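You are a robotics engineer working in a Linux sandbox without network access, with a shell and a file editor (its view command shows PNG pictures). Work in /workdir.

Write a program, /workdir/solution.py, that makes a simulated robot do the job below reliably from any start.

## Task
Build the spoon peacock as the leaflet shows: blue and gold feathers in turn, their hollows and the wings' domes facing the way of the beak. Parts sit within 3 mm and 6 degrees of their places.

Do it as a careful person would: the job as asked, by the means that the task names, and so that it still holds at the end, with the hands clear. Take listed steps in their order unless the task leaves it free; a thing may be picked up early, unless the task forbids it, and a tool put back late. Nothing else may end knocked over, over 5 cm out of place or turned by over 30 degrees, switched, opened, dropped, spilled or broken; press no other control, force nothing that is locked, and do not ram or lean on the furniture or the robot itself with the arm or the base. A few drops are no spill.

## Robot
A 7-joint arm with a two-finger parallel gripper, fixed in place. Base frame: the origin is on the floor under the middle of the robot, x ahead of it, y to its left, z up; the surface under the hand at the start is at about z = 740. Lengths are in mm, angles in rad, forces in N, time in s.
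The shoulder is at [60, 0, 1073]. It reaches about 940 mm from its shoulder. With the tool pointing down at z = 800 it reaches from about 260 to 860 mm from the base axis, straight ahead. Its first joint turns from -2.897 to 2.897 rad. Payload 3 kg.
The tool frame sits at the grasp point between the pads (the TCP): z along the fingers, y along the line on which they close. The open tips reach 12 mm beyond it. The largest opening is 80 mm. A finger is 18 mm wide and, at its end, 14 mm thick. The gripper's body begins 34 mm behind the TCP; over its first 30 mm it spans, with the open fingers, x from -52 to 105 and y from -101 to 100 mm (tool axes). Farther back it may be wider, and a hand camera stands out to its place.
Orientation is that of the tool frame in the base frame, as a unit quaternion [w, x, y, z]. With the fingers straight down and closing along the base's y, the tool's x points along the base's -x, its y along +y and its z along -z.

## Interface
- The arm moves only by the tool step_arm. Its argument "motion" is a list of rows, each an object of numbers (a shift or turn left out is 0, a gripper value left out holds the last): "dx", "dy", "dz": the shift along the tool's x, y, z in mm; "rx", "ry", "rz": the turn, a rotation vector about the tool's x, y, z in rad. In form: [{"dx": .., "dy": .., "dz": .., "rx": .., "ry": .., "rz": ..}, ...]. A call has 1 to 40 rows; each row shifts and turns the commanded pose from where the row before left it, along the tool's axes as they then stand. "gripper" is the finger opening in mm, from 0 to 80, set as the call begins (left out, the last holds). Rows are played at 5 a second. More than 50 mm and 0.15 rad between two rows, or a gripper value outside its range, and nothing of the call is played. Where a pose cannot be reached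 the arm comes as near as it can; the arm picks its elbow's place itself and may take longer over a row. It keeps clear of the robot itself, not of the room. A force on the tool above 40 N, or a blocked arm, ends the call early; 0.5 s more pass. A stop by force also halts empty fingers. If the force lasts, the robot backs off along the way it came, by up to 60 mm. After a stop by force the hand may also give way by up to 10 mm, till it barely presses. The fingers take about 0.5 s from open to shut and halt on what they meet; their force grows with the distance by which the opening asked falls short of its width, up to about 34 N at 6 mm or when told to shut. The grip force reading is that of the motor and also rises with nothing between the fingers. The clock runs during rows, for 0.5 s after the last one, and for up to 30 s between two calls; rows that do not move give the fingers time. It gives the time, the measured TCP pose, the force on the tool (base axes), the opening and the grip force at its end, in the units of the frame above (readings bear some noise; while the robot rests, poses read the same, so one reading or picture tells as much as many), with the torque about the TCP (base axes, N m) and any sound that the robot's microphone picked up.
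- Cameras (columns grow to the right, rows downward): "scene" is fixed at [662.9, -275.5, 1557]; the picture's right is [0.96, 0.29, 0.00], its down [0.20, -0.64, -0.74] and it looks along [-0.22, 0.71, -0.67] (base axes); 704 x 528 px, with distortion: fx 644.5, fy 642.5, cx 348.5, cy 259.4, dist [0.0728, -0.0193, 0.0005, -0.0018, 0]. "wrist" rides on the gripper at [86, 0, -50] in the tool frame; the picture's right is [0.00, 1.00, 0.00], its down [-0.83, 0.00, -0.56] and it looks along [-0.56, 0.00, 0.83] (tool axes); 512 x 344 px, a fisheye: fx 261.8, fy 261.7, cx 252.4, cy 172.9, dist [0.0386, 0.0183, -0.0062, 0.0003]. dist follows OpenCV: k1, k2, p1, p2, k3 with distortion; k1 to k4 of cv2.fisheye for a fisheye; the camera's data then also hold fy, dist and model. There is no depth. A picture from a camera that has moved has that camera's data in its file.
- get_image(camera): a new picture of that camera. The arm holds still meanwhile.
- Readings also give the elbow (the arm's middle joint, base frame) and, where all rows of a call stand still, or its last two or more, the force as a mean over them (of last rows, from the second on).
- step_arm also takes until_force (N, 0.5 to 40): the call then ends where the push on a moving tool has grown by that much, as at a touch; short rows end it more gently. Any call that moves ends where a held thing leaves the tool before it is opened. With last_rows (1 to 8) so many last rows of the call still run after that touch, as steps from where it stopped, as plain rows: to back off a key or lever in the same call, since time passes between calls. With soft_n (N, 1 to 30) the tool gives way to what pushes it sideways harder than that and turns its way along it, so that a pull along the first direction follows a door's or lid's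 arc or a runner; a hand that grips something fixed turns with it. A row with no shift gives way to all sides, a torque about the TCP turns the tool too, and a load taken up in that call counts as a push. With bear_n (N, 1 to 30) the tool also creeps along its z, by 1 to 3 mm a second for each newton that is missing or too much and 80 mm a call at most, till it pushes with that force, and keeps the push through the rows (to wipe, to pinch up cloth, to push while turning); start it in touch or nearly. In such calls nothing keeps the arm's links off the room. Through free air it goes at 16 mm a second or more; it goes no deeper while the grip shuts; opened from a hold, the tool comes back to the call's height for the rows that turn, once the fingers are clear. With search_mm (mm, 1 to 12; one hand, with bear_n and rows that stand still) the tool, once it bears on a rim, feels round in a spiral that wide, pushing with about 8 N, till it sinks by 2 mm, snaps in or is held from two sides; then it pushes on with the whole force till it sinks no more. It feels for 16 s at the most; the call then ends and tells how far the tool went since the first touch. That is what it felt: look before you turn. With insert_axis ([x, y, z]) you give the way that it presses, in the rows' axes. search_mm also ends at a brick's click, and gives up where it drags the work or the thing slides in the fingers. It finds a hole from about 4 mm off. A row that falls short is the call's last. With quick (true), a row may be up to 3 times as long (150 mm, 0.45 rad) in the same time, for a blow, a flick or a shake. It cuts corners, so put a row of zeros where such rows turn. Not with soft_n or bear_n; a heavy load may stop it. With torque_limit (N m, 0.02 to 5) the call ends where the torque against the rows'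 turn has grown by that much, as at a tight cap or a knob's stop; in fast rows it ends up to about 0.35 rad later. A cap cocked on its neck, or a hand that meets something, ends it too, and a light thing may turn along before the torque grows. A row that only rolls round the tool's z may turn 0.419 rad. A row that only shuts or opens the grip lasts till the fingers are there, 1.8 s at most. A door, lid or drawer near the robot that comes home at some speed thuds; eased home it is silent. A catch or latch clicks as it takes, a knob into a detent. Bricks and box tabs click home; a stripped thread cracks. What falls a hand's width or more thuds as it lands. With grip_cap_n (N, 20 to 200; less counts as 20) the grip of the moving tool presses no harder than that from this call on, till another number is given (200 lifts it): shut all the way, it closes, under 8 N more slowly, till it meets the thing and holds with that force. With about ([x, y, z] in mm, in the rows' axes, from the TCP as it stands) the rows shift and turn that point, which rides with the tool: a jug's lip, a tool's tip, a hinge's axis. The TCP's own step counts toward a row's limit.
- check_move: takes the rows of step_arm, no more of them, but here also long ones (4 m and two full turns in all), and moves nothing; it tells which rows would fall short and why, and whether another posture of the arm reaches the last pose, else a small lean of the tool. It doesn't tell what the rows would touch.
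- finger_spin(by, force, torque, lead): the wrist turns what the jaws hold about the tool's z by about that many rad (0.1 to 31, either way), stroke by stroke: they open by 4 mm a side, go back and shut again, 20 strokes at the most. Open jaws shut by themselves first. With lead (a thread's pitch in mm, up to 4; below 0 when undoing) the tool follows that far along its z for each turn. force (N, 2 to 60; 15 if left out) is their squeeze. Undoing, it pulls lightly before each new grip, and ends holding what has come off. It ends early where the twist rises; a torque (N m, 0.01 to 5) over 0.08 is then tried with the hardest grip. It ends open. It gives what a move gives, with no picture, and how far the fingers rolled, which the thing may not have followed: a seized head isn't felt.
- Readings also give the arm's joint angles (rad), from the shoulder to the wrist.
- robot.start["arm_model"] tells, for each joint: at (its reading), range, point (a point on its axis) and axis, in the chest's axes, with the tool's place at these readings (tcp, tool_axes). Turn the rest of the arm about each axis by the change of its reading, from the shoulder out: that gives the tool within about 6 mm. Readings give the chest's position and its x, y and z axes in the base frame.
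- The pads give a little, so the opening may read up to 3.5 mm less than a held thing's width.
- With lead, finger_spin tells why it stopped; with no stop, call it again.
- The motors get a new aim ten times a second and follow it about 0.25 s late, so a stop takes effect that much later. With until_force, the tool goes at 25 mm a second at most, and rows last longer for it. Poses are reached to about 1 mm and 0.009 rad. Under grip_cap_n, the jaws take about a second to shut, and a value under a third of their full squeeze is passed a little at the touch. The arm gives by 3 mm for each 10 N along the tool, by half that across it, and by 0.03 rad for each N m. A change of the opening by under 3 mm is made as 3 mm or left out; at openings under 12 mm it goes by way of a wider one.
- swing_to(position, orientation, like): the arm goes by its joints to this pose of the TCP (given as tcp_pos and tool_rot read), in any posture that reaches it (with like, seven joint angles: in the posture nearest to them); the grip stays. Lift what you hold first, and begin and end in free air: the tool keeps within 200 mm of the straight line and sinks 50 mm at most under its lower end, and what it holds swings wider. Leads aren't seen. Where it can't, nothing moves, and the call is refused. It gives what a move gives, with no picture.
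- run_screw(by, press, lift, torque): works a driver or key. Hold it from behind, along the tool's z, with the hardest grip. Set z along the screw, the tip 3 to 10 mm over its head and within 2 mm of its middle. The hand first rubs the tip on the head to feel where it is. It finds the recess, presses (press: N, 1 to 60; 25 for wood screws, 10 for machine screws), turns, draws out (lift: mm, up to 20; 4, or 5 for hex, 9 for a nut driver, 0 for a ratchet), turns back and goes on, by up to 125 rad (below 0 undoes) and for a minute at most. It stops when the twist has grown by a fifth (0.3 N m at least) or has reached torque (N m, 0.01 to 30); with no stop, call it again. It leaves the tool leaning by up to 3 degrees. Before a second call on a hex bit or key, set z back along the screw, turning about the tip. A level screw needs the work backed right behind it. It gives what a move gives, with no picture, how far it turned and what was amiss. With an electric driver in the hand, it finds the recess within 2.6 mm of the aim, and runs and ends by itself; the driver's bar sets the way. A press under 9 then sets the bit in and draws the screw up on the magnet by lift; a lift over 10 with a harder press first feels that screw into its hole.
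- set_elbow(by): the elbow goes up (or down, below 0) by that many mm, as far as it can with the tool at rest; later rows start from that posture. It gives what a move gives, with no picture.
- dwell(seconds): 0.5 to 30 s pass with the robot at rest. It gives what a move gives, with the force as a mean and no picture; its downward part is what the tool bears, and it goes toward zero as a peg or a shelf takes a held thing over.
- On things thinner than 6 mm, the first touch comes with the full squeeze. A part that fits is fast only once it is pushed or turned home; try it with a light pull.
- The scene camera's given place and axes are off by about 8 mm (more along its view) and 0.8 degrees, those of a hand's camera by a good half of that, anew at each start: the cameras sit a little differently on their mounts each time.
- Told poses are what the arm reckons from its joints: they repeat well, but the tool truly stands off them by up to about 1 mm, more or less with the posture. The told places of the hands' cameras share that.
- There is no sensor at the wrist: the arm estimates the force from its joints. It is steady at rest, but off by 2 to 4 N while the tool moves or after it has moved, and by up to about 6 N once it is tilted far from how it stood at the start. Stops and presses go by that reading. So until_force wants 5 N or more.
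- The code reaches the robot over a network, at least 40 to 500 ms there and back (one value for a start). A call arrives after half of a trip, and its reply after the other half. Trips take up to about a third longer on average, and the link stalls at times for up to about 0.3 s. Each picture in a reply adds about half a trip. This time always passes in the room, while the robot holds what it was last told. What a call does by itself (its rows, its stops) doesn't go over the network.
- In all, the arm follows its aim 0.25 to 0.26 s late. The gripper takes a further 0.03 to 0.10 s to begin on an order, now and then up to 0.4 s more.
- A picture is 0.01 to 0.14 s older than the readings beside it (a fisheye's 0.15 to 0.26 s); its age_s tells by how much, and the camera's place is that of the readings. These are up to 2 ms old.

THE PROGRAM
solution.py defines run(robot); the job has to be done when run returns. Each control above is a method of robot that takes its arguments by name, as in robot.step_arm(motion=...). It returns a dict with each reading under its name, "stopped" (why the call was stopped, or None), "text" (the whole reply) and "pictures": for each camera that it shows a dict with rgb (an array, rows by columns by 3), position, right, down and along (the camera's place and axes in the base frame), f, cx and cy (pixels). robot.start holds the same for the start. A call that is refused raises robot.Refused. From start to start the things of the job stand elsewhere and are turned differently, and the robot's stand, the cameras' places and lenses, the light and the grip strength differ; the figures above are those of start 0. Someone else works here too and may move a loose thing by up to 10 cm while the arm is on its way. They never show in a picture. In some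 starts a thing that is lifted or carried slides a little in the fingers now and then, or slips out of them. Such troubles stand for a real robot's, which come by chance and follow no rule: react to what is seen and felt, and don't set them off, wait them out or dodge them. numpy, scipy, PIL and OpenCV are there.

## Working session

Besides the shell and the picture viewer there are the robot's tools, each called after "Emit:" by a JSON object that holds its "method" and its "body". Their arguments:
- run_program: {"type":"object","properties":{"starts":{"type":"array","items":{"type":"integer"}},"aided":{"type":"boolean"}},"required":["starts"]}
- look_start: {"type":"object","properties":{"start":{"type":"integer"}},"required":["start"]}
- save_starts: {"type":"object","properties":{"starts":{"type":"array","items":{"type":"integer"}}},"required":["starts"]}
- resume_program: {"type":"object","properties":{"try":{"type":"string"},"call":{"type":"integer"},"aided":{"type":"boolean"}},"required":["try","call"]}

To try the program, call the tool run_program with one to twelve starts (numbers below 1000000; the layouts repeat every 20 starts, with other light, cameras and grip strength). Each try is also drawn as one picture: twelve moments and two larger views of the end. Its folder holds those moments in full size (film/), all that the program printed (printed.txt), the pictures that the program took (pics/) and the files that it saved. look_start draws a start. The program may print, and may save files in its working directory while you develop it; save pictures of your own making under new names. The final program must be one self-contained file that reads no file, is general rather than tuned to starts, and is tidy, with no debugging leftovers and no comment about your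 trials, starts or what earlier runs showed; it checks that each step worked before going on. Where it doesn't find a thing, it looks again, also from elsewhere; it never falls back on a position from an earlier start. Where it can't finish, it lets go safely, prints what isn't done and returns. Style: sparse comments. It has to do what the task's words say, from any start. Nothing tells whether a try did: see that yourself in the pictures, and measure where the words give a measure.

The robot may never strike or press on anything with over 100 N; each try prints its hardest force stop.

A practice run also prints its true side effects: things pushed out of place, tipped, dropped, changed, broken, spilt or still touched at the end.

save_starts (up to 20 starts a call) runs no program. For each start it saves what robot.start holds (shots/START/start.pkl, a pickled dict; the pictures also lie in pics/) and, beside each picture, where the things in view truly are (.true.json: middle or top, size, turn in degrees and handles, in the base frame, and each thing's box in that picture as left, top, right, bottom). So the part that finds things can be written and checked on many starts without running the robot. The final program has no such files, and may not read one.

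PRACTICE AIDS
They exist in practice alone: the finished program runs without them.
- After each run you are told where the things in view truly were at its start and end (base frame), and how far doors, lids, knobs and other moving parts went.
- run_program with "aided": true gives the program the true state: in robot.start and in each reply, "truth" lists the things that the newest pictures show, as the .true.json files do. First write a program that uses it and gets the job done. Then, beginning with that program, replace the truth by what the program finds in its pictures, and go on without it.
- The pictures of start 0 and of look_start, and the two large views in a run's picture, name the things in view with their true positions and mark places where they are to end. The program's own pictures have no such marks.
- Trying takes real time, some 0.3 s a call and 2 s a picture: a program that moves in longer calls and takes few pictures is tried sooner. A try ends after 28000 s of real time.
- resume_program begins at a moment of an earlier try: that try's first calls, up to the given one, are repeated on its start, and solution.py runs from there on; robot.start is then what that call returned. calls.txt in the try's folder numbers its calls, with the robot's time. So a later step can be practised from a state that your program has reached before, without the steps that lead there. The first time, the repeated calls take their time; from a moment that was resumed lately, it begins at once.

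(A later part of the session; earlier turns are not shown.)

```bash
cd /workdir && cat src/a_geometry.py src/b_shapes.py
```

```text
"""Builds the spoon peacock.

Lengths are in mm and angles in degrees, except for joint angles and rotation vectors.
Poses are 4x4 matrices. In the frame of every part, z is up and the beak's way is -y.
"""
import itertools

import cv2
import numpy as np
from scipy.spatial import ConvexHull, cKDTree
from scipy.spatial.transform import Rotation

EYE = np.eye(4)


class Trouble(Exception):
    """A step did not work."""


class Moved(Trouble):
    """Something is not where it was last seen."""


class Slipped(Trouble):
    """What was held has left the fingers."""


# ---------------------------------------------------------------- geometry

def unit(v):
    v = np.asarray(v, float)
    return v / np.maximum(np.linalg.norm(v, axis=-1, keepdims=True), 1e-12)


def frame(rotation=EYE[:3, :3], position=(0, 0, 0)):
    pose = np.eye(4)
    pose[:3, :3], pose[:3, 3] = rotation, position
    return pose


def shift(x=0, y=0, z=0):
    return frame(position=(x, y, z))


def turn(vector):
    return frame(Rotation.from_rotvec(vector).as_matrix())


def rx(angle):
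    return turn([np.radians(angle), 0, 0])


def ry(angle):
    return turn([0, np.radians(angle), 0])


def rz(angle):
    return turn([0, 0, np.radians(angle)])


def inv(pose):
    return frame(pose[:3, :3].T, -pose[:3, :3].T @ pose[:3, 3])


def apply(pose, points):
    return np.asarray(points, float) @ pose[:3, :3].T + pose[:3, 3]


def rotvec(poses):
    return Rotation.from_matrix(poses[..., :3, :3]).as_rotvec()


def twist(x):
    """Pose from a shift and a rotation vector in degrees."""
    return shift(*x[:3]) @ turn(np.radians(x[3:]))


def untwist(pose):
    return np.r_[pose[:3, 3], np.degrees(rotvec(pose))]


def bearing(v):
    return np.degrees(np.arctan2(v[1], v[0]))


def raised(pose, height):
    return shift(z=height) @ pose


def line(a, b, step, angle):
    """Poses from a (left out) to b, at most step and angle apart."""
    d, w = b[:3, 3] - a[:3, 3], rotvec(inv(a) @ b)
    n = int(np.ceil(max(np.linalg.norm(d) / step, np.degrees(np.linalg.norm(w)) / angle, 1)))
    return [shift(*(d * t)) @ a @ turn(w * t) for t in np.arange(1, n + 1) / n]


def hand(point, yaw, lean=0):
    """Tool pointing down at point, its camera toward yaw and its body leaning toward the camera."""
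    return shift(*point) @ rz(yaw) @ ry(lean) @ rx(180)


# ---------------------------------------------------------------- shapes

def box(x, y, z):
    """Corners of a box; a single number is a half width."""
    return np.array(list(itertools.product(*[(-s, s) if np.isscalar(s) else s for s in (x, y, z)])), float)


def lathe(profile, n=20):
    angles = np.arange(n) * 2 * np.pi / n
    return np.array([(r * np.cos(a), r * np.sin(a), z) for r, z in profile for a in angles])


def egg(radii, centre, n=20):
    h = np.linspace(-np.pi / 2, np.pi / 2, n // 2 + 1)
    return lathe(zip(np.cos(h) + 1e-3, np.sin(h)), n) * radii + centre


def rod(a, b, radius, end_radius=None, n=8):
    axis = np.subtract(b, a)
    z = unit(axis)
    x = unit(np.cross(z, [0.3, 0.5, 0.8]))
    profile = [(radius, 0), (end_radius or radius, np.linalg.norm(axis))]
    return apply(frame(np.c_[x, np.cross(z, x), z], a), lathe(profile, n))


def strap(knots, thickness):
    """Solids along (half width, y, z) knots, with an oval section."""
    knots = np.array(knots, float)
    across = np.cross(unit(np.gradient(knots * (0, 1, 1), axis=0)), (1, 0, 0))
    t = (np.arange(10)[:, None] + 0.5) * np.pi / 5
    rings = [knot * (0, 1, 1) + knot * (1, 0, 0) * np.cos(t) + thickness / 2 * way * np.sin(t)
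             for knot, way in zip(knots, across)]
    return [np.vstack(pair) for pair in zip(rings, rings[1:])]


def bowl(width, length, centre, depth):
    """A spoon's bowl, with its dome at y = depth."""
    t = np.arange(28) * 2 * np.pi / 28
    outline = np.c_[width * np.sin(t) * (1 - 0.17 * np.cos(t)), 0 * t, length * np.cos(t)]
    rings = [(1, -0.85 * np.sign(depth))] + [(s, depth * (1 - s ** 2.4)) for s in (1, 0.9, 0.75, 0.55, 0.3, 0.05)]
    return np.vstack([outline * s + (0, y, centre) for s, y in rings])


class Shape:
    """A union of convex solids: its edges serve the eye, its skin the clearance checks."""

    def __init__(self, solids, edge_step=1.5, skin_step=4.0, seams=True):
        self.corners = np.vstack(solids)
        self.faces, edges, skin = [], [], []
        for index, solid in enumerate(solids):
            hull = ConvexHull(solid)
            planes = hull.equations
            self.faces.append(planes[np.unique(planes.round(4), axis=0, return_index=True)[1]])
            for face, (triangle, neighbours) in enumerate(zip(hull.simplices, hull.neighbors)):
                skin.append(self.fill(solid[triangle], skin_step))
                for k, other in enumerate(neighbours):
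                    if other > face and planes[face, :3] @ planes[other, :3] < 0.99999:
                        a, b = solid[np.delete(triangle, k)]
                        length = np.linalg.norm(b - a)
                        n = max(1, round(length / edge_step))
                        edges += [np.r_[a + (b - a) * (i + 0.5) / n, unit(b - a), planes[face, :3],
                                        planes[other, :3], length / n, index] for i in range(n)]
        edges = np.array(edges)
        for index, planes in enumerate(self.faces):
            outside = (edges[:, :3] @ planes[:, :3].T + planes[:, 3]).max(1) > (-0.02 if seams else 0.02)
            edges = edges[outside | (edges[:, 13] == index)]
        self.points, self.tangents, self.left, self.right = np.split(edges[:, :12], 4, axis=1)
        self.lengths, self.owner = edges[:, 12], edges[:, 13]
        self.crease = (self.left * self.right).sum(1) < 0.6
        self.lengths = self.lengths * np.where(np.abs(self.points / (4.1, 1.1, 2.1)).max(1) < 1, 4, 1)  # a tang's tip counts more
        skin = np.vstack([self.corners] + skin)
        self.skin = skin[np.unique((skin / skin_step).round(), axis=0, return_index=True)[1]]
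        self.middle = self.skin.mean(0)
        self.balls = [(s.mean(0), np.linalg.norm(s - s.mean(0), axis=1).max()) for s in solids]

    @staticmethod
    def fill(triangle, step):
        n = int(np.linalg.norm(triangle - np.roll(triangle, 1, 0), axis=1).max() / step) + 1
        i, j = np.triu_indices(n + 1)
        return np.c_[i, j - i, n - j] / n @ triangle

    def hides(self, points, eye, owner=None):
        hidden = np.zeros(len(points), bool)
        sight = unit(points - eye)
        for index, (planes, (centre, radius)) in enumerate(zip(self.faces, self.balls)):
            near = (sight @ (centre - eye)) ** 2 > (centre - eye) @ (centre - eye) - radius ** 2
            near = np.flatnonzero(near if owner is None else near & (owner != index))
            if not len(near):
                continue
            a = points[near] @ planes[:, :3].T + planes[:, 3] + 0.05
            b = planes[:, :3] @ eye + planes[:, 3] + 0.05
            t = a / np.where(a == b, 1e-9, a - b)
            hidden[near] |= np.where(b < a, t, 0).max(1).clip(0) < np.where(b > a, t, 1).min(1).clip(None, 1)
        return hidden

    def outline(self, eye):
        """Indices of the edge points that show from eye."""
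        sight = unit(eye - self.points)
        a, b = (self.left * sight).sum(1), (self.right * sight).sum(1)
        shown = np.flatnonzero(((a > 0) != (b > 0)) | (self.crease & (a > 0.1) & (b > 0.1)))
        return shown[~self.hides(self.points[shown], eye, self.owner[shown])]


def make_shapes():
    def tang(length):
        return np.vstack([box(2.6, 0.5, (0, 0.1)), box(4, 1, (2, length))])

    def socket(pose, length):
        return apply(pose, box(6.3, 3.45, (-length, 0)))

    fan_rim = [(54.6 * np.sin(a), y, 54.6 * np.cos(a))
               for a in np.radians(np.arange(-63, 64, 18)) for y in (-3.85, 3.85)]
    spine = np.c_[np.linspace(3.5, 3, 11), (0.2, -1.7, -2.6, -2.4, -0.3, 2.3, 3.9, 4.4, 4.2, 2.1, -2.3),
                  (20, 25, 29, 33, 39, 46, 52, 57, 62, 68, 76)]
    pins = [lathe([(3, 28), (3, 79), (2, 80)]) + (x, -16, 0) for x in (-12, 12)]
    pegs = [lathe([(3, 20), (3, 30)], 8) + (x, 50, 0) for x in (-77, -53)]
    return {
        "leaflet": Shape([apply(rx(60), box(210, (0, 297), (-1, 0))), box(210, (0, 150), (0, 1))], 12, 14),
        "block": Shape([box(105, 100, (0, 20)), box((40, 50), (65, 75), (20, 50))] + pegs, 5, 9),
        "rack": Shape([box(100, 65, (0, 20))], 5, 9),
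        "plinth": Shape([box(69.55, 54.55, (0, 27.6)), box(5, (33, 43), (28, 68))] + pins, 2.5, 6),
        "fan": Shape([np.array(fan_rim + [(0, -3.85, -4.8), (0, 3.85, -4.8)]), box(7.3, 7.3, (-28, 2.4))]),
        "feather": Shape([np.vstack([tang(20), box(2.35, 1, (90, 91))]), bowl(14, 23.8, 112, 6.1)]),
        "tube": Shape([lathe([(5.85, 0), (5.85, 34)])]),
        "body": Shape([egg((23, 34.8, 18), (0, 0, 36.2), 28), socket(shift(0, -21.9, 70), 24)]
                      + [socket(shift(28.3 * s, 12.1, 62.5) @ ry(45 * s), 24) for s in (-1, 1)]
                      + [lathe([(5.5, 0), (5.5, 25)]) + (x, 0, 0) for x in (-12, 12)]),
        "wing": Shape([tang(25), bowl(18.1, 29, 53, -8.1)]),
        "neck": Shape([tang(21), egg((8.3, 10.6, 7.4), (0, -5.5, 81.4)), socket(shift(0, -4, 102), 17),
                       rod((0, -13, 80.4), (0, -29.4, 79.1), 3.2, 0.3)] + strap(spine, 1.9), seams=False),
        "crest": Shape([tang(28)] + [s for x, z in ((-11, 46), (0, 48), (11, 46))
                                     for s in (egg(2.5, (x, 0, z), 10), rod((x / 5, 0, 27), (x, 0, z), 1.1))], 1.0, 3),
    }


class Thing:
    """A shape whose pose is kept relative to what carries it."""

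    def __init__(self, name, shape, parent=None, local=EYE):
        self.name, self.shape, self.parent, self.local = name, shape, parent, local

    @property
    def pose(self):
        return self.local if self.parent is None else self.parent.pose @ self.local

    @pose.setter
    def pose(self, pose):
        self.local = pose if self.parent is None else inv(self.parent.pose) @ pose

    def rest_on(self, parent):
        pose, self.parent = self.pose, parent
        self.pose = pose

    def stack(self):
        """This thing and those that bear it, from the lowest up."""
        return (self.parent.stack() if isinstance(self.parent, Thing) else []) + [self]

    def rides(self, other):
        return any(other in (thing, thing.parent) for thing in self.stack())
```

```bash
cd /workdir && cat src/c_arm.py
```

```text
# ---------------------------------------------------------------- arm

BOARDS = ("block", "rack", "plinth")


def hand_boxes(opening):
    """Lower and upper corners of boxes round the hand, in the tool frame."""
    h = opening / 2
    boxes = [((-20, -103, -64), (20, 103, -34)), ((-31, -104, -122), (31, 104, -64)),
             ((-53, -18, -81), (-20, 18, -41)), ((75, -16, -84), (114, 16, -41)), ((20, -8, -104), (90, 8, -62)),
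             ((-47, -92, -160), (47, 47, -105))]
    for near, far, low, high in ((h, h + 14.5, -8, 12), (h + 4, h + 20, -15, -8), (h + 10, h + 27, -34, -15)):
        boxes += [((-9.5, near, low), (9.5, far, high)), ((-9.5, -far, low), (9.5, -near, high))]
    return np.array(boxes, float)


class Chain:
    """Kinematics of the arm, for many postures at once."""

    def __init__(self, start):
        model, chest = start["arm_model"], np.array(start["chest position"])
        self.zero = np.array(model["at"])
        self.low, self.high = np.array(model["range"]).T
        self.points, self.axes = np.array(model["point"]) + chest, unit(model["axis"])
        axes = Rotation.from_matrix(np.array(model["tool_axes"]).T).as_matrix()
        self.tool = frame(axes, np.array(model["tcp"]) + chest)

    def forward(self, q):
        pose = np.tile(EYE, (len(q), 1, 1))
        axes, points = [], []
        for angle, axis, point in zip((q - self.zero).T, self.axes, self.points):
            axes.append(pose[:, :3, :3] @ axis)
            points.append(pose[:, :3, :3] @ point + pose[:, :3, 3])
            cross = np.cross(np.eye(3), axis)
            step = np.tile(EYE, (len(q), 1, 1))
            step[:, :3, :3] += np.sin(angle)[:, None, None] * cross + (1 - np.cos(angle))[:, None, None] * cross @ cross
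            step[:, :3, 3] = point - step[:, :3, :3] @ point
            pose = pose @ step
        return pose @ self.tool, np.stack(axes, 1), np.stack(points, 1)

    def balls(self, q):
        """Centres and radii of balls round the forearm and the wrist."""
        pose, axes, points = self.forward(q)
        centres = [points[:, 5] + side * axes[:, 5] - back * axes[:, 4]
                   for side, back in ((0, 0), (80, 0), (95, 80), (65, 160), (0, 220), (0, 300))]
        centres += [pose[:, :3, 3] - back * pose[:, :3, 2] for back in (185, 235)]
        return np.dstack([np.stack(centres, 1), np.tile((62, 60, 48, 55, 68, 70, 62, 60), (len(q), 1))])

    def step(self, q, goals, wish):
        """The least step of the joints toward the goals, and how far off these were."""
        pose, axes, points = self.forward(q)
        error = np.c_[(goals - pose)[:, :3, 3] / 300, rotvec(goals[:, :3, :3] @ pose[:, :3, :3].transpose(0, 2, 1))]
        jac = np.concatenate([np.cross(axes, pose[:, None, :3, 3] - points) / 300, axes], 2)
        inverse = jac @ np.linalg.inv(jac.transpose(0, 2, 1) @ jac + 1e-3 * np.eye(6))
        step = wish + (inverse @ (error[..., None] - jac.transpose(0, 2, 1) @ wish[..., None]))[..., 0]
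        step /= np.maximum(1, np.abs(step).max(1, keepdims=True) / 0.4)
        return np.clip(q + step, self.low, self.high), np.linalg.norm(error, axis=1)

    def strain(self, q):
        return (2 * q - self.low - self.high) / (self.high - self.low)

    def room(self, q):
        return np.minimum(np.minimum(q - self.low, self.high - q).min(1), q[:, 3] - 0.5)

    def solve(self, goals, seeds):
        """Elbow-up postures near the seeds, and how much room each leaves (below 0: out of reach)."""
        q = np.array(np.broadcast_to(seeds, (len(goals), 7)))
        for iteration in range(30):
            q, error = self.step(q, goals, -(self.strain(q) ** 9 + 0.5 * q * np.eye(7)[2]) * (iteration < 24))
        return q, np.where(error < 0.004, np.minimum(self.room(q), 2 * np.hypot(q[:, 5], q[:, 4] / 8)), -1)

    def follow(self, q, poses):
        """The postures that the arm takes along closely spaced poses; None if it would fall short."""
        postures = [np.array([q])]
        for pose in poses:
            q, error = self.step(postures[-1], pose[None], -0.4 * self.strain(postures[-1]) ** 31)
            if error[0] > 0.2:
                return None
            postures.append(q)
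        return np.vstack(postures[1:])

    def postures(self, goals):
        """The roomiest posture for each goal."""
        goals = np.tile(goals, (2, 1, 1))
        azimuth = np.arctan2(goals[:, 1, 3], goals[:, 0, 3] - self.points[0, 0])
        roll = (azimuth + np.pi - np.arctan2(goals[:, 1, 0], goals[:, 0, 0])) % (2 * np.pi)
        seeds = np.tile([0, 0.2, 0, 2.0, 0, 0.9, 0], (len(goals), 1))
        seeds[:, 0], seeds[:, 6] = azimuth, roll - np.repeat([0, 2 * np.pi], len(goals) // 2)
        q, room = self.solve(goals, np.clip(seeds, self.low, self.high))
        q, room = q.reshape(2, -1, 7), room.reshape(2, -1)
        best = (np.minimum(room, 0.6) - 0.2 * np.abs(q[..., 2]) * (room > 0)).argmax(0), np.arange(room.shape[1])
        return q[best], room[best]


class Room:
    """What stands on the table."""

    def __init__(self, table):
        self.table, self.things = table, []

    def cloud(self, skip=()):
        clouds = [apply(t.pose, t.shape.skin) for t in self.things if t not in skip]
        return np.vstack(clouds + [np.zeros((1, 3))])

    def ground(self, points):
        """Height of the table or the board under each point."""
        heights = np.full(points.shape[:-1], self.table)
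        for board in self.things:
            if board.name in BOARDS:
                size = board.shape.corners[:8].max(0)
                heights[(np.abs(apply(inv(board.pose), points)[..., :2]) < size[:2]).all(-1)] = self.table + size[2]
        return heights

    def settled(self, shape, pose, reach=24):
        """The pose after it has tipped and sunk until its middle lies lowest."""
        tilts = np.radians(np.mgrid[-1:1.01:0.08, -1:1.01:0.08, :1].reshape(3, -1).T * reach)
        for tilts in (tilts, tilts / 10):
            middle = apply(pose, shape.middle)
            points = (apply(pose, np.vstack([shape.corners, shape.skin[::3]])) - middle) @ Rotation.from_rotvec(-tilts).as_matrix() + middle
            lifts = (self.ground(points) - points[..., 2]).max(1)
            best = (lifts + 20 * (tilts ** 2).sum(1)).argmin()
            pose = shift(*middle + (0, 0, lifts[best])) @ turn(tilts[best]) @ shift(*-middle) @ pose
        return pose

    def clearance(self, poses, opening, cloud, balls=None, load=()):
        """Per pose, the least gap from the hand, the forearm and the load to the cloud and the table."""
        boxes = np.array([*hand_boxes(opening), *load])
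        middle, half = boxes.mean(1), (boxes[:, 1] - boxes[:, 0]) / 2
        gaps = []
        for k, pose in enumerate(poses):
            gap = (apply(pose, middle)[:, 2] - half @ np.abs(pose[2, :3])).min() - self.table
            local = apply(inv(pose), cloud)
            local = local[((local > boxes.min((0, 1)) - 40) & (local < boxes.max((0, 1)) + 40)).all(1)]
            outside = np.maximum(np.abs(local[:, None] - middle) - half, 0)
            gap = min(gap, np.sqrt((outside ** 2).sum(2).min(initial=1600)))
            if balls is not None:
                centres, radii = balls[k, :, :3], balls[k, :, 3]
                near = cloud[((cloud > centres.min(0) - 110) & (cloud < centres.max(0) + 110)).all(1)]
                reach = np.linalg.norm(near[:, None] - centres, axis=2).min(0, initial=110)
                gap = min(gap, (np.minimum(reach, centres[:, 2] - self.table) - radii).min())
            gaps.append(gap)
        return np.array(gaps)


class Router:
    """Finds a clear way for the arm: out into the open at both ends, and across by the joints."""

    def __init__(self, arm, goal):
        self.chain, self.room, self.opening = arm.chain, arm.room, arm.opening
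        self.cloud, self.load = arm.room.cloud(arm.carried()), arm.load()
        (q_goal,), (spare,) = self.chain.postures([goal])
        if spare < 0.02:
            raise Trouble("a pose is out of reach")
        self.ends, self.postures = np.array([arm.aim, goal]), np.array([arm.reading["joint angles"], q_goal])
        self.gaps = self.clearance(self.ends, self.postures).clip(None, 12)
        self.spare = min(0.1, self.chain.room(self.postures).min() - 0.04)
        self.random, self.care = np.random.default_rng(int(10 * arm.reading["time"])), 1.0

    def clearance(self, poses, q):
        return self.room.clearance(poses, self.opening, self.cloud, self.chain.balls(q), self.load)

    def clear(self, poses, q):
        """Whether the gaps are wide enough: they have to grow with the distance from the ends."""
        if q is None or self.chain.room(q).min() < self.spare:
            return False
        away = np.linalg.norm((poses[:, None] - self.ends)[:, :, :2] * (100, 100, 100, 1), axis=(2, 3))
        wanted = (self.gaps - 0.3 * np.abs(self.gaps) - 0.3 + 0.15 * away).min(1).clip(None, 25)
        wanted = np.minimum(wanted, self.care * wanted)
        return all((self.clearance(poses[k::4], q[k::4]) >= wanted[k::4]).all() for k in range(min(4, len(q))))

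    def leave(self, way, q, tidy):
        """Adds a step toward the open to the way; returns the posture there."""
        last = way[-1]
        inward = -40 * unit(last[:3, 3] * (1, 1, 0))
        steps = [raised(last, 40), shift(*inward) @ raised(last, 30), last @ shift(z=-40)] * tidy
        steps += [shift(*inward / 4) @ raised(last, 15) @ twist(self.random.normal(size=6) * np.repeat([28, 7], 3))
                  for _ in range(10)]
        for step in steps:
            poses = np.array(line(last, step, 10, 3))
            postures = self.chain.follow(q, poses)
            if self.clear(poses, postures):
                way.append(step)
                return postures[-1]
        return q

    def find(self):
        """The poses of the way, closely spaced."""
        for attempt, self.care in enumerate((1, 1, 0.6, 0.6, 0.6, 0.3, 0.3, 0.3, 0.3, 0.3)):
            ways, tips = [[end] for end in self.ends], self.postures.copy()
            for count in range(12):
                heights = [way[-1][2, 3] for way in ways]
                n = int(np.abs(tips[1] - tips[0]).max() / 0.03) + 2
                across = self.chain.forward(np.linspace(*tips, n))[0]
                across[:, 2, 3] = np.maximum(across[:, 2, 3], np.linspace(*heights, n))
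                out, back = ([pose for a, b in zip(way, way[1:]) for pose in line(a, b, 10, 3)]
                             for way in (ways[0], ways[1][::-1]))
                poses = np.array([*across[1:-1], ways[1][-1], *back])
                if self.clear(poses, self.chain.follow(tips[0], poses)):
                    return out + list(poses)
                for side in (0, 1):
                    if heights[side] < min(heights) + 20 + 15 * count:
                        tips[side] = self.leave(ways[side], tips[side], count >= attempt % 4)
        raise Trouble("no clear way was found")


class Arm:
    """Moves the tool, and keeps track of the commanded pose."""

    def __init__(self, robot, room):
        self.robot, self.room, self.chain = robot, room, Chain(robot.start)
        self.reading = robot.start
        self.aim = self.pose
        self.held, self.width = None, 0.0

    @property
    def pose(self):
        w, x, y, z = self.reading["tool_rot"]
        return frame(Rotation.from_quat([x, y, z, w]).as_matrix(), self.reading["tcp_pos"])

    @property
    def opening(self):
        return self.reading["opening"]

    @property
    def force(self):
        return np.array(self.reading["force"])

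    def play(self, poses, **options):
        """Goes through the poses, a row each. Returns whether the last one was reached."""
        for first in range(0, len(poses), 40):
            rows = []
            for pose in poses[first:first + 40]:
                step = inv(self.aim) @ pose
                row = np.r_[step[:3, 3].round(1), rotvec(step).round(3)]
                rows.append(dict(zip(("dx", "dy", "dz", "rx", "ry", "rz"), row.tolist())))
                self.aim = self.aim @ shift(*row[:3]) @ turn(row[3:])
            self.reading = self.robot.step_arm(motion=rows, **options)
            short = self.reading["stopped"] or "out of reach" in self.reading["text"]
            if short:
                self.aim = self.pose
            if self.held is not None and self.opening < max(0.7, self.width - 4):
                thing, self.held = self.held, None
                thing.rest_on(None)
                self.room.things.remove(thing)
                raise Slipped(f"the {thing.name} slipped out of the fingers")
            if short:
                return False
        return True

    def go(self, *goals, step=30, angle=6, **options):
        """Straight lines, with a rest at each goal."""
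        poses, last = [], self.aim
        for goal in goals:
            poses += line(last, goal, step, angle) + [goal]
            last = goal
        return self.play(poses, **options)

    def grip(self, opening):
        self.play([self.aim] * 3, gripper=float(opening))
        return self.opening

    def seize(self, thing, width):
        if self.grip(0) < 0.7 or abs(self.opening - width + 0.5) > (1.7 if width < 10 else 3.5):
            return False
        self.held, self.width = thing, self.opening
        thing.rest_on(self)
        return True

    def release(self, opening, parent):
        self.held.rest_on(parent)
        self.held = None
        self.grip(opening)

    def creep(self, goals, point=(0, 0, 0), tolerance=0.45):
        """Goes from goal to goal, and corrects the aim until a point on the tool is on their line."""
        lag, way = np.zeros(3), unit((goals[-1] - goals[0])[:3, 3])
        for k, goal in enumerate(goals + goals[-1:] * 4, 1):
            if not self.go(shift(*lag) @ goal, step=5, until_force=10):
                return False
            error = apply(goal, point) - apply(self.pose, point)
            if k >= len(goals) and np.linalg.norm(error - 0.6 * way * (way @ error)) < tolerance:
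                break
            lag = np.clip(lag + 0.5 * error, -3, 3)
        return True

    def carried(self):
        return [t for t in self.room.things if self.held is not None and t.rides(self.held)]

    def load(self):
        """Boxes round what the hand carries, in the tool's frame."""
        chunks = [apply(inv(self.pose) @ t.pose, chunk) for t in self.carried()
                  for chunk in np.array_split(t.shape.skin[np.argsort(t.shape.skin[:, 2])], 5)]
        return [(chunk.min(0), chunk.max(0)) for chunk in chunks]

    def lift_elbow(self):
        now = np.array([self.reading["joint angles"]])
        q, spare = self.chain.solve(self.pose[None], now)
        elbows = self.chain.forward(np.vstack([now, q]))[2][:, 3, 2]
        if spare[0] > 0.05 and elbows[1] > elbows[0] + 15:
            q = self.chain.step(np.linspace(now[0], q[0], 12), np.array([self.pose] * 12), np.zeros((12, 7)))[0]
            gaps = self.room.clearance([self.pose] * 12, self.opening, self.room.cloud(self.carried()), self.chain.balls(q))
            if gaps.min() >= min(gaps[0], 20):
                self.reading = self.robot.set_elbow(by=200)

    def travel(self, goal):
        """Takes a clear way to the goal, in long rows and with a rest at each corner."""
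        step, angle = (45, 8) if self.held is None else (32, 6)
        for _ in range(3):
            way, poses = [self.aim] + Router(self, goal).find(), [self.aim]
            moves = unit(np.diff(np.array(way) * (100, 100, 100, 1), axis=0).reshape(-1, 16))
            for pose, after, bend in zip(way[1:], way[2:], (moves[1:] * moves[:-1]).sum(1) < 0.85):
                if bend or len(line(poses[-1], after, step, angle)) > 1:
                    poses += line(poses[-1], pose, step, angle) + [pose] * int(bend)
            if self.play(poses[1:] + line(poses[-1], goal, step, angle) + [goal]):
                self.lift_elbow()
                self.aim = self.aim @ twist(untwist(inv(self.aim) @ self.pose) * np.repeat([0.5, 0.3], 3))
                return
            if self.reading["stopped"]:
                raise Moved("the arm was stopped on its way")
        raise Trouble("the arm does not get to its goal")
```

```bash
cd /workdir && cat src/d_eye.py src/e_survey.py
```

```text
# ---------------------------------------------------------------- eye

DIRECTIONS = 8


def edge_kernels():
    v, u = np.mgrid[-4:5, -4:5]
    for angle in np.arange(DIRECTIONS) * np.pi / DIRECTIONS:
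        across, along = u * np.cos(angle) + v * np.sin(angle), v * np.cos(angle) - u * np.sin(angle)
        kernel = across * np.exp(-across ** 2 / 1.3 - along ** 2 / 6)
        yield (kernel / (kernel * across).sum()).astype(np.float32)


def sample(image, pixels, method=cv2.INTER_LINEAR):
    grid = pixels.reshape(len(pixels), -1, 2).astype(np.float32)
    return cv2.remap(image, grid, None, method).reshape(pixels.shape[:-1] + image.shape[2:])


class Picture:
    """A picture of the wrist camera, with the tool's pose and opening at the time."""

    def __init__(self, data, tool, opening):
        self.lens, self.tool, self.opening = data, tool, opening
        self.rgb = data["rgb"].astype(np.float32)
        self.size = np.array(self.rgb.shape[1::-1])
        smooth = cv2.GaussianBlur(self.rgb, (0, 0), 0.6)
        self.gradient = cv2.Sobel(smooth, -1, 1, 0) / 8, cv2.Sobel(smooth, -1, 0, 1) / 8
        power = np.array([cv2.transform(cv2.filter2D(self.rgb, -1, k) ** 2, np.ones((1, 3))) for k in edge_kernels()])
        self.noise = np.sqrt(np.quantile(power[:, ::4, ::4], 0.35))
        crosswise = np.roll(power, DIRECTIONS // 2, 0)
        peak = np.array([cv2.dilate(layer, np.ones((3, 3))) for layer in power])
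        self.edgeness = power / (peak + crosswise + (3 * self.noise + 1) ** 2)

    def project(self, points):
        """Pixels of points in the camera's frame."""
        lens, radius = self.lens, np.hypot(points[..., 0], points[..., 1]) + 1e-9
        theta = np.minimum(np.arctan2(radius, points[..., 2]), 1.5)
        scale = theta * np.polyval(np.r_[lens["dist"][::-1], 1], theta ** 2) / radius
        return points[..., :2] * scale[..., None] * (lens["f"], lens["fy"]) + (lens["cx"], lens["cy"])

    def inside(self, pixels):
        return ((pixels > 5) & (pixels < self.size - 6)).all(-1)

    def snap(self, pixels, normals, reach):
        """Offset along each normal to the nearest strong edge, and how far to trust it."""
        offsets = np.arange(-reach - 0.5, reach + 0.6, 0.5)
        tangents = normals[:, ::-1] * (1, -1)
        grid = (pixels[:, None, None] + offsets[:, None, None] * normals[:, None, None]
                + np.array([-1.2, 0, 1.2])[:, None] * tangents[:, None, None])
        slope = sum(sample(g, grid, cv2.INTER_CUBIC).mean(2) * n[:, None, None] for g, n in zip(self.gradient, normals.T))
        slope = np.linalg.norm(slope, axis=2)
        a, b, c = slope[:, :-2], slope[:, 1:-1], slope[:, 2:]
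        merit = ((b >= a) & (b > c)) * np.sqrt(b) * np.exp(-(offsets[1:-1] / reach) ** 2)
        best = np.arange(len(pixels)), merit.argmax(1)
        a, b, c = a[best], b[best], c[best]
        offset = offsets[1:-1][best[1]] + np.clip(0.25 * (a - c) / np.minimum(a - 2 * b + c, -1e-6), -0.5, 0.5)
        return offset, (merit[best] > 0) * b ** 4 / (b ** 4 + (3 * self.noise + 1) ** 4)


class Sighting:
    """The edge points of a thing that should show in a picture."""

    def __init__(self, eye, picture, thing, spacing=2.0):
        self.picture, self.thing = picture, thing
        pose, shape = eye.seen_pose(picture, thing), thing.shape
        shown = shape.outline(inv(pose)[:3, 3])
        points = apply(pose, shape.points[shown])
        pixels = picture.project(points)
        along = picture.project(points + 0.1 * shape.tangents[shown] @ pose[:3, :3].T) - pixels
        length = 10 * np.linalg.norm(along, axis=1) * shape.lengths[shown] * picture.inside(pixels)
        count = np.diff(np.cumsum(length) // spacing, prepend=0)
        keep = np.flatnonzero(count)
        keep = keep[~eye.hidden(picture, points[keep], thing)]
        self.local, self.weights = shape.points[shown[keep]], np.minimum(count[keep], 3)
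        self.normals = unit(along[keep, ::-1] * (1, -1))
        bulge = points[keep] + 0.1 * (shape.left + shape.right)[shown[keep]] @ pose[:3, :3].T
        self.outward = np.sign(((picture.project(bulge) - pixels[keep]) * self.normals).sum(1))
        self.direction = (np.arctan2(*self.normals.T[::-1]) / np.pi * DIRECTIONS).round().astype(int) % DIRECTIONS
        self.move(pose)

    def move(self, pose):
        self.points = apply(pose, self.local)
        self.pixels = self.picture.project(self.points)

    def jacobian(self, pivot):
        """Pixel motion for each unit of a twist in the pivot frame."""
        axes = pivot[:3, :3].T
        swing = np.radians(1) * np.cross(axes, (self.points - pivot[:3, 3])[:, None])
        motion = np.concatenate([np.broadcast_to(axes, swing.shape), swing], 1)
        return (self.picture.project(self.points[:, None] + 0.01 * motion) - self.pixels[:, None]) / 0.01

    def support(self, pixels):
        u, v = np.moveaxis(np.clip(pixels + 0.5, 0, self.picture.size - 1).astype(int), -1, 0)
        return self.picture.edgeness[self.direction, v, u] @ self.weights


class Eye:
    """Fits the poses of things to the edges in pictures."""

    def __init__(self, robot, arm, room):
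        self.robot, self.arm, self.room = robot, arm, room
        data = robot.start["pictures"]["wrist"]
        axes = Rotation.from_matrix(np.c_[data["right"], data["down"], data["along"]]).as_matrix()
        self.mount = inv(arm.pose) @ frame(axes, data["position"])
        self.doubt = 1.0
        self.finger = Shape([box(12, y, z) for y, z in
                             (((0.5, 18), (-9, 15)), ((3, 24), (-17, -8)), ((8, 31), (-36, -15)))], 3, 50)

    def look(self):
        return Picture(self.robot.get_image(camera="wrist")["pictures"]["wrist"], self.arm.pose, self.arm.opening)

    def seen_pose(self, picture, thing):
        """Pose of a thing in the frame of the camera when it took the picture."""
        return inv((self.arm.pose if thing.rides(self.arm) else picture.tool) @ self.mount) @ thing.pose

    def screens(self, picture, things):
        fingers = [(self.finger, inv(self.mount) @ rz(a) @ shift(y=picture.opening / 2)) for a in (0, 180)]
        return fingers + [(t.shape, self.seen_pose(picture, t)) for t in things]

    def hidden(self, picture, points, but=None):
        hidden = np.zeros(len(points), bool)
        for shape, pose in self.screens(picture, [t for t in self.room.things if t is not but]):
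            hidden |= shape.hides(apply(inv(pose), points), inv(pose)[:3, 3])
        return hidden

    def cover(self, picture, things):
        """Mask of the pixels that the things and the fingers take up."""
        mask = np.zeros(picture.rgb.shape[:2], np.uint8)
        for shape, pose in self.screens(picture, things):
            points = apply(pose, shape.points)
            for index in range(len(shape.faces)):
                ahead = points[(shape.owner == index) & (points[:, 2] > 0)]
                if len(ahead):
                    cv2.fillConvexPoly(mask, cv2.convexHull(picture.project(ahead).round().astype(np.int32)), 1)
        return cv2.dilate(mask, np.ones((5, 5)))

    def score(self, pictures, things):
        """The share of the expected edges that the pictures show."""
        sightings = [Sighting(self, p, t) for p in pictures for t in things]
        return sum(s.support(s.pixels) for s in sightings) / (sum(s.weights.sum() for s in sightings) + 10)

    def search(self, pictures, thing, slack, pivot=EYE):
        """Tries many poses within the slack (a twist's spread about the pivot) and takes the best."""
        sightings = [Sighting(self, p, thing, 3.0) for p in pictures]
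        total = sum(s.weights.sum() for s in sightings) + 10
        jacobians = [s.jacobian(self.seen_pose(s.picture, thing) @ pivot) * np.array(slack)[:, None] for s in sightings]
        random, elite = np.random.default_rng(0), np.zeros((1, 6))
        for count, spread in ((2500, 1.0), (1200, 0.4), (800, 0.2), (500, 0.1), (400, 0.04)):
            tries = elite[random.integers(len(elite), size=count)] + spread * random.normal(size=(count, 6))
            tries = np.vstack([elite, tries * np.sign(slack)])
            merit = sum(s.support(s.pixels + np.tensordot(tries, j, (1, 1))) for s, j in zip(sightings, jacobians))
            elite = tries[np.argsort(0.006 * (tries ** 2).sum(1) - merit / total)[:count // 60]]
        thing.local = thing.local @ pivot @ twist(elite[0] * slack) @ inv(pivot)

    def fit(self, pictures, slacks, search=True, mount_slack=0.0, reach=2.5):
        """Fits things, each within its (slack, pivot); with mount_slack also the camera's mount.

        Blur makes outlines swell or shrink. For a held thing that is fitted too, lest it be taken for distance.
        """
        things = list(slacks)
        before = [t.local @ slacks[t][1] for t in things] + [self.mount] + [p.tool @ self.mount for p in pictures]
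        if search:
            for thing in things:
                self.search(pictures, thing, *slacks[thing])
        spread = np.concatenate([slacks[t][0] for t in things] + [np.repeat([4, 0.5], 3) * mount_slack]
                                + [np.repeat([0.15, 0.06], 3)] * len(pictures) + [[0.6]])
        stiffness = 1 / np.maximum(spread, 1e-4) ** 2
        wobble = np.zeros((len(pictures), 6))
        for reach in np.geomspace(reach, 1.5, 4 if reach < 3 else 7):
            now = [t.local @ slacks[t][1] for t in things] + [self.mount]
            drift = np.concatenate([untwist(inv(a) @ b) for a, b in zip(before, now)] + list(wobble) + [[0]])
            rows, offsets, trusts = [np.zeros((0, len(spread)))], [[]], [[]]
            for (k, picture), thing in itertools.product(enumerate(pictures), things):
                s = Sighting(self, picture, thing)
                if not len(s.pixels):
                    continue
                fixed = not thing.rides(self.arm)
                s.move(twist(-wobble[k] * fixed) @ self.seen_pose(picture, thing))
                columns = np.zeros((len(s.pixels), len(before), 6, 2))
                for i, other in enumerate(things):
                    if thing.rides(other):
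                        columns[:, i] = s.jacobian(self.seen_pose(picture, other) @ slacks[other][1])
                columns[:, len(things)] = -s.jacobian(EYE)
                columns[:, len(things) + 1 + k] = columns[:, len(things)] * fixed
                offset, trust = picture.snap(s.pixels, s.normals, reach)
                columns = (columns * s.normals[:, None, None]).sum(3).reshape(len(offset), -1)
                rows.append(np.c_[columns, s.outward * (not fixed)])
                offsets.append(offset)
                trusts.append(trust * s.weights)
            rows, offsets, trusts = map(np.concatenate, (rows, offsets, trusts))
            step = np.zeros(len(spread))
            for _ in range(4):
                weighted = rows.T * trusts / (1 + ((offsets - rows @ step) / (0.5 * reach)) ** 2) ** 2
                step = np.linalg.solve(weighted @ rows + np.diag(stiffness), weighted @ offsets - stiffness * drift)
            step = step[:-1].reshape(-1, 6)
            for thing, x in zip(things, step):
                thing.local = thing.local @ slacks[thing][1] @ twist(x) @ inv(slacks[thing][1])
            self.mount = self.mount @ twist(step[len(things)])
            wobble += step[len(things) + 1:]
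        return [self.score(pictures, [t]) for t in things]


# ---------------------------------------------------------------- finding things on the table

def level(reach, angle, sag=0.0):
    """Slack of a thing that stands on the table."""
    return (reach, reach, sag, sag / 5, sag / 5, angle), EYE


class Finder:
    """Lays pictures onto a level plane and matches templates there."""

    def __init__(self, eye, centre):
        self.eye, self.centre = eye, np.array(centre[:2])

    def plane(self, pictures, height, cell, feature):
        """A feature of the log colours over the plane, as the mean of the pictures that show each place."""
        steps = np.arange(-720, 721, cell)
        x, y = np.meshgrid(self.centre[0] + steps, self.centre[1] + steps)
        grid = np.dstack([x, y, np.full(x.shape, self.eye.room.table + height)])
        middle = np.linalg.norm(grid[..., :2] - self.centre, axis=2) < 300
        total, weight = np.zeros(x.shape), np.zeros(x.shape)
        for picture in pictures:
            points = apply(inv(picture.tool @ self.eye.mount), grid)
            pixels = picture.project(points)
            colours = np.log(sample(cv2.GaussianBlur(picture.rgb, (0, 0), cell / 4), pixels) + 8)
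            free = sample(self.eye.cover(picture, self.eye.room.things), pixels, cv2.INTER_NEAREST) == 0
            free &= picture.inside(pixels)
            if (free & middle).any():
                share = free / (points ** 2).sum(2) ** 2
                total += share * feature(colours, colours[free & middle])
                weight += share
        return grid, (total / np.maximum(weight, 1e-20)).astype(np.float32)

    @staticmethod
    def match(grid, feature, templates, count):
        """The best places for the templates: merit, place and which template."""
        best, which = np.full(feature.shape, -np.inf), np.zeros(feature.shape, int)
        for index, template in enumerate(templates):
            answer = cv2.filter2D(feature, -1, template.astype(np.float32))
            which[answer > best], best = index, np.maximum(best, answer)
        for _ in range(count):
            at = np.unravel_index(best.argmax(), best.shape)
            yield best[at], grid[at], which[at]
            best[np.linalg.norm(grid - grid[at], axis=2) < 50] = -np.inf

    def flat(self, grid, feature, inside, around, yaws, count):
        ring = around & ~inside
        template, middle = inside / inside.sum() - 0.6 * ring / ring.sum(), (len(inside) - 1) / 2
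        turned = (cv2.warpAffine(template, cv2.getRotationMatrix2D((middle, middle), -yaw, 1), template.shape)
                  for yaw in yaws)
        return [(merit, shift(*place[:2], self.eye.room.table) @ rz(yaws[index]))
                for merit, place, index in self.match(grid, feature, turned, count)]

    def boards(self, pictures, thing):
        """Likely poses of a wooden board, by its warm colour."""
        def warmth(colours, usual):
            return np.clip((colours @ (1, 0, -1) - np.quantile(usual @ (1, 0, -1), 0.3)) / 0.3 - 0.6, 0, 1)

        width, depth, height = thing.shape.corners[:8].max(0)
        x, y = np.abs(np.meshgrid(*[np.arange(-190, 191, 5)] * 2))
        found = self.flat(*self.plane(pictures, height, 5, warmth), (x < width) & (y < depth),
                          (x < width + 30) & (y < depth + 30), np.arange(0, 180, 3.0), 2)
        turns = (0, 90, 180, 270) if width - depth < 10 else (0, 180)
        return [(merit, pose @ rz(angle)) for merit, pose in found for angle in turns]

    def sheet(self, pictures):
        """The likeliest pose of the leaflet: white on its face, and not white beside it."""
        x, y = np.reshape(np.meshgrid((-245, -195, -100, 0, 100, 195, 245), (-25, 12, 70, 150, 280)), (2, -1))
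        probes = np.c_[x, np.where(y > 0, y / 2, y), np.maximum(y, 0) * 0.866]
        signs = np.where((abs(x) < 210) & (y > 0), 1, -1)
        maps = []
        for picture in pictures:
            light = cv2.morphologyEx(cv2.blur(picture.rgb.min(2), (3, 3)), cv2.MORPH_CLOSE, np.ones((9, 9)))
            white = np.clip(4 * np.log((light + 1) / (1.6 * np.quantile(light, 0.4) + 1)), -1, 1).astype(np.float32)
            maps.append(cv2.GaussianBlur(white * (self.eye.cover(picture, self.eye.room.things) == 0), (0, 0), 2))
        random, elite = np.random.default_rng(0), np.array([[*1.3 * self.centre, bearing(self.centre) - 90]])
        for count, spread in ((12000, 200), (3000, 50), (1500, 20), (1000, 8), (1000, 3)):
            tries = elite[random.integers(len(elite), size=count)] + random.normal(size=(count, 3)) * (spread, spread, spread / 8)
            turns = Rotation.from_euler("z", tries[:, 2:], degrees=True).as_matrix()
            points = probes @ turns.transpose(0, 2, 1) + (tries * (1, 1, 0) + (0, 0, self.eye.room.table))[:, None]
            merit = sum(sample(white, p.project(apply(inv(p.tool @ self.eye.mount), points))) @ signs
                        for p, white in zip(pictures, maps))
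            elite = tries[np.argsort(-merit)[:count // 100]]
        return [(1, shift(x, y, self.eye.room.table) @ rz(yaw)) for x, y, yaw in elite[:3]]

    @staticmethod
    def odd(colours, window):
        return colours - cv2.medianBlur((colours * 45).astype(np.uint8), window) / 45

    def specks(self, pictures):
        """Places of small golden spots on the table."""
        def gold(colours, _):
            return np.clip(self.odd(colours, 17) @ (0.7, 0.3, -1), 0, 0.5)

        radius = np.hypot(*np.mgrid[-12:13, -12:13])
        template = (radius < 2.5) / (radius < 2.5).sum() - 3 * (radius > 5) / (radius > 5).sum()
        found = list(self.match(*self.plane(pictures, 4, 2.5, gold), [template], 4))
        return [place for merit, place, _ in found if merit > 0.4 * found[0][0]]

    def oddness(self, pictures, grid, height, cell, window):
        """How much each place just above the table or a board differs from its surroundings."""
        total, weight = np.zeros(grid.shape[:2]), np.zeros(grid.shape[:2])
        for picture in pictures:
            points = apply(inv(picture.tool @ self.eye.mount), grid + (0, 0, height))
            pixels = picture.project(points)
            colours = np.log(sample(cv2.GaussianBlur(picture.rgb, (0, 0), cell / 4), pixels) + 8)
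            shown = picture.inside(pixels)
            shown[shown] = ~self.eye.hidden(picture, points[shown])
            for ground in np.unique(grid[..., 2]):
                free = cv2.erode((shown & (grid[..., 2] == ground)).astype(np.float32), np.ones((5, 5)))
                blurred = [cv2.blur(layer, (window, window)) for layer in (colours * free[..., None], free + 1e-6)]
                odd = self.odd(np.where(free[..., None], colours, blurred[0] / blurred[1][..., None]), window)
                share = free / (points ** 2).sum(2)
                total += share * np.hypot(odd.mean(2) / 0.35, (odd[..., 0] - odd[..., 2]) / 0.25).clip(0, 1) ** 2
                weight += share
        return (total / np.maximum(weight, 1e-20)).astype(np.float32)

    def strays(self, pictures, thing, rests, spot, reach, cell):
        """Likely poses of a small thing that lies within reach of the spot, in one of its resting poses."""
        poses, templates, half = [], [], int(85 / cell)
        for rest, yaw in itertools.product(rests, np.arange(0, 360, 6)):
            points = apply(rz(yaw) @ rest, thing.shape.points)
            middle = (points.min(0) + points.max(0)) / 2
            mask = np.zeros((2 * half + 1,) * 2, np.uint8)
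            for index in range(len(thing.shape.faces)):
                corners = ((points - middle)[thing.shape.owner == index, :2] / cell + half) * 8
                cv2.fillConvexPoly(mask, cv2.convexHull(corners.astype(np.int32)), 255, cv2.LINE_AA, 3)
            core = cv2.GaussianBlur(mask / 255, (0, 0), 0.7) ** 2
            halo = cv2.GaussianBlur(mask / 255, (0, 0), 9 / cell) * (cv2.dilate(mask, np.ones((5, 5))) == 0)
            poses.append(shift(*-middle) @ rz(yaw) @ rest)
            templates.append(core / core.sum() - halo / halo.sum())
        steps = np.arange(-reach - 90, reach + 90, cell)
        grid = np.dstack(np.meshgrid(spot[0] + steps, spot[1] + steps, [0.0]))
        grid[..., 2] = self.eye.room.ground(grid)
        height = np.ptp(apply(rests[0], thing.shape.corners)[:, 2]) / 2
        feature = self.oddness(pictures, grid, height, cell, 2 * int(55 / cell) + 1)
        found = []
        for k in range(0, len(poses), 60):
            found += [(merit, shift(*place) @ poses[k + index])
                      for merit, place, index in self.match(grid, feature, templates[k:k + 60], 6)
                      if np.abs(place - spot)[:2].max() < reach]
        return sorted(found, key=lambda item: -item[0])
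```

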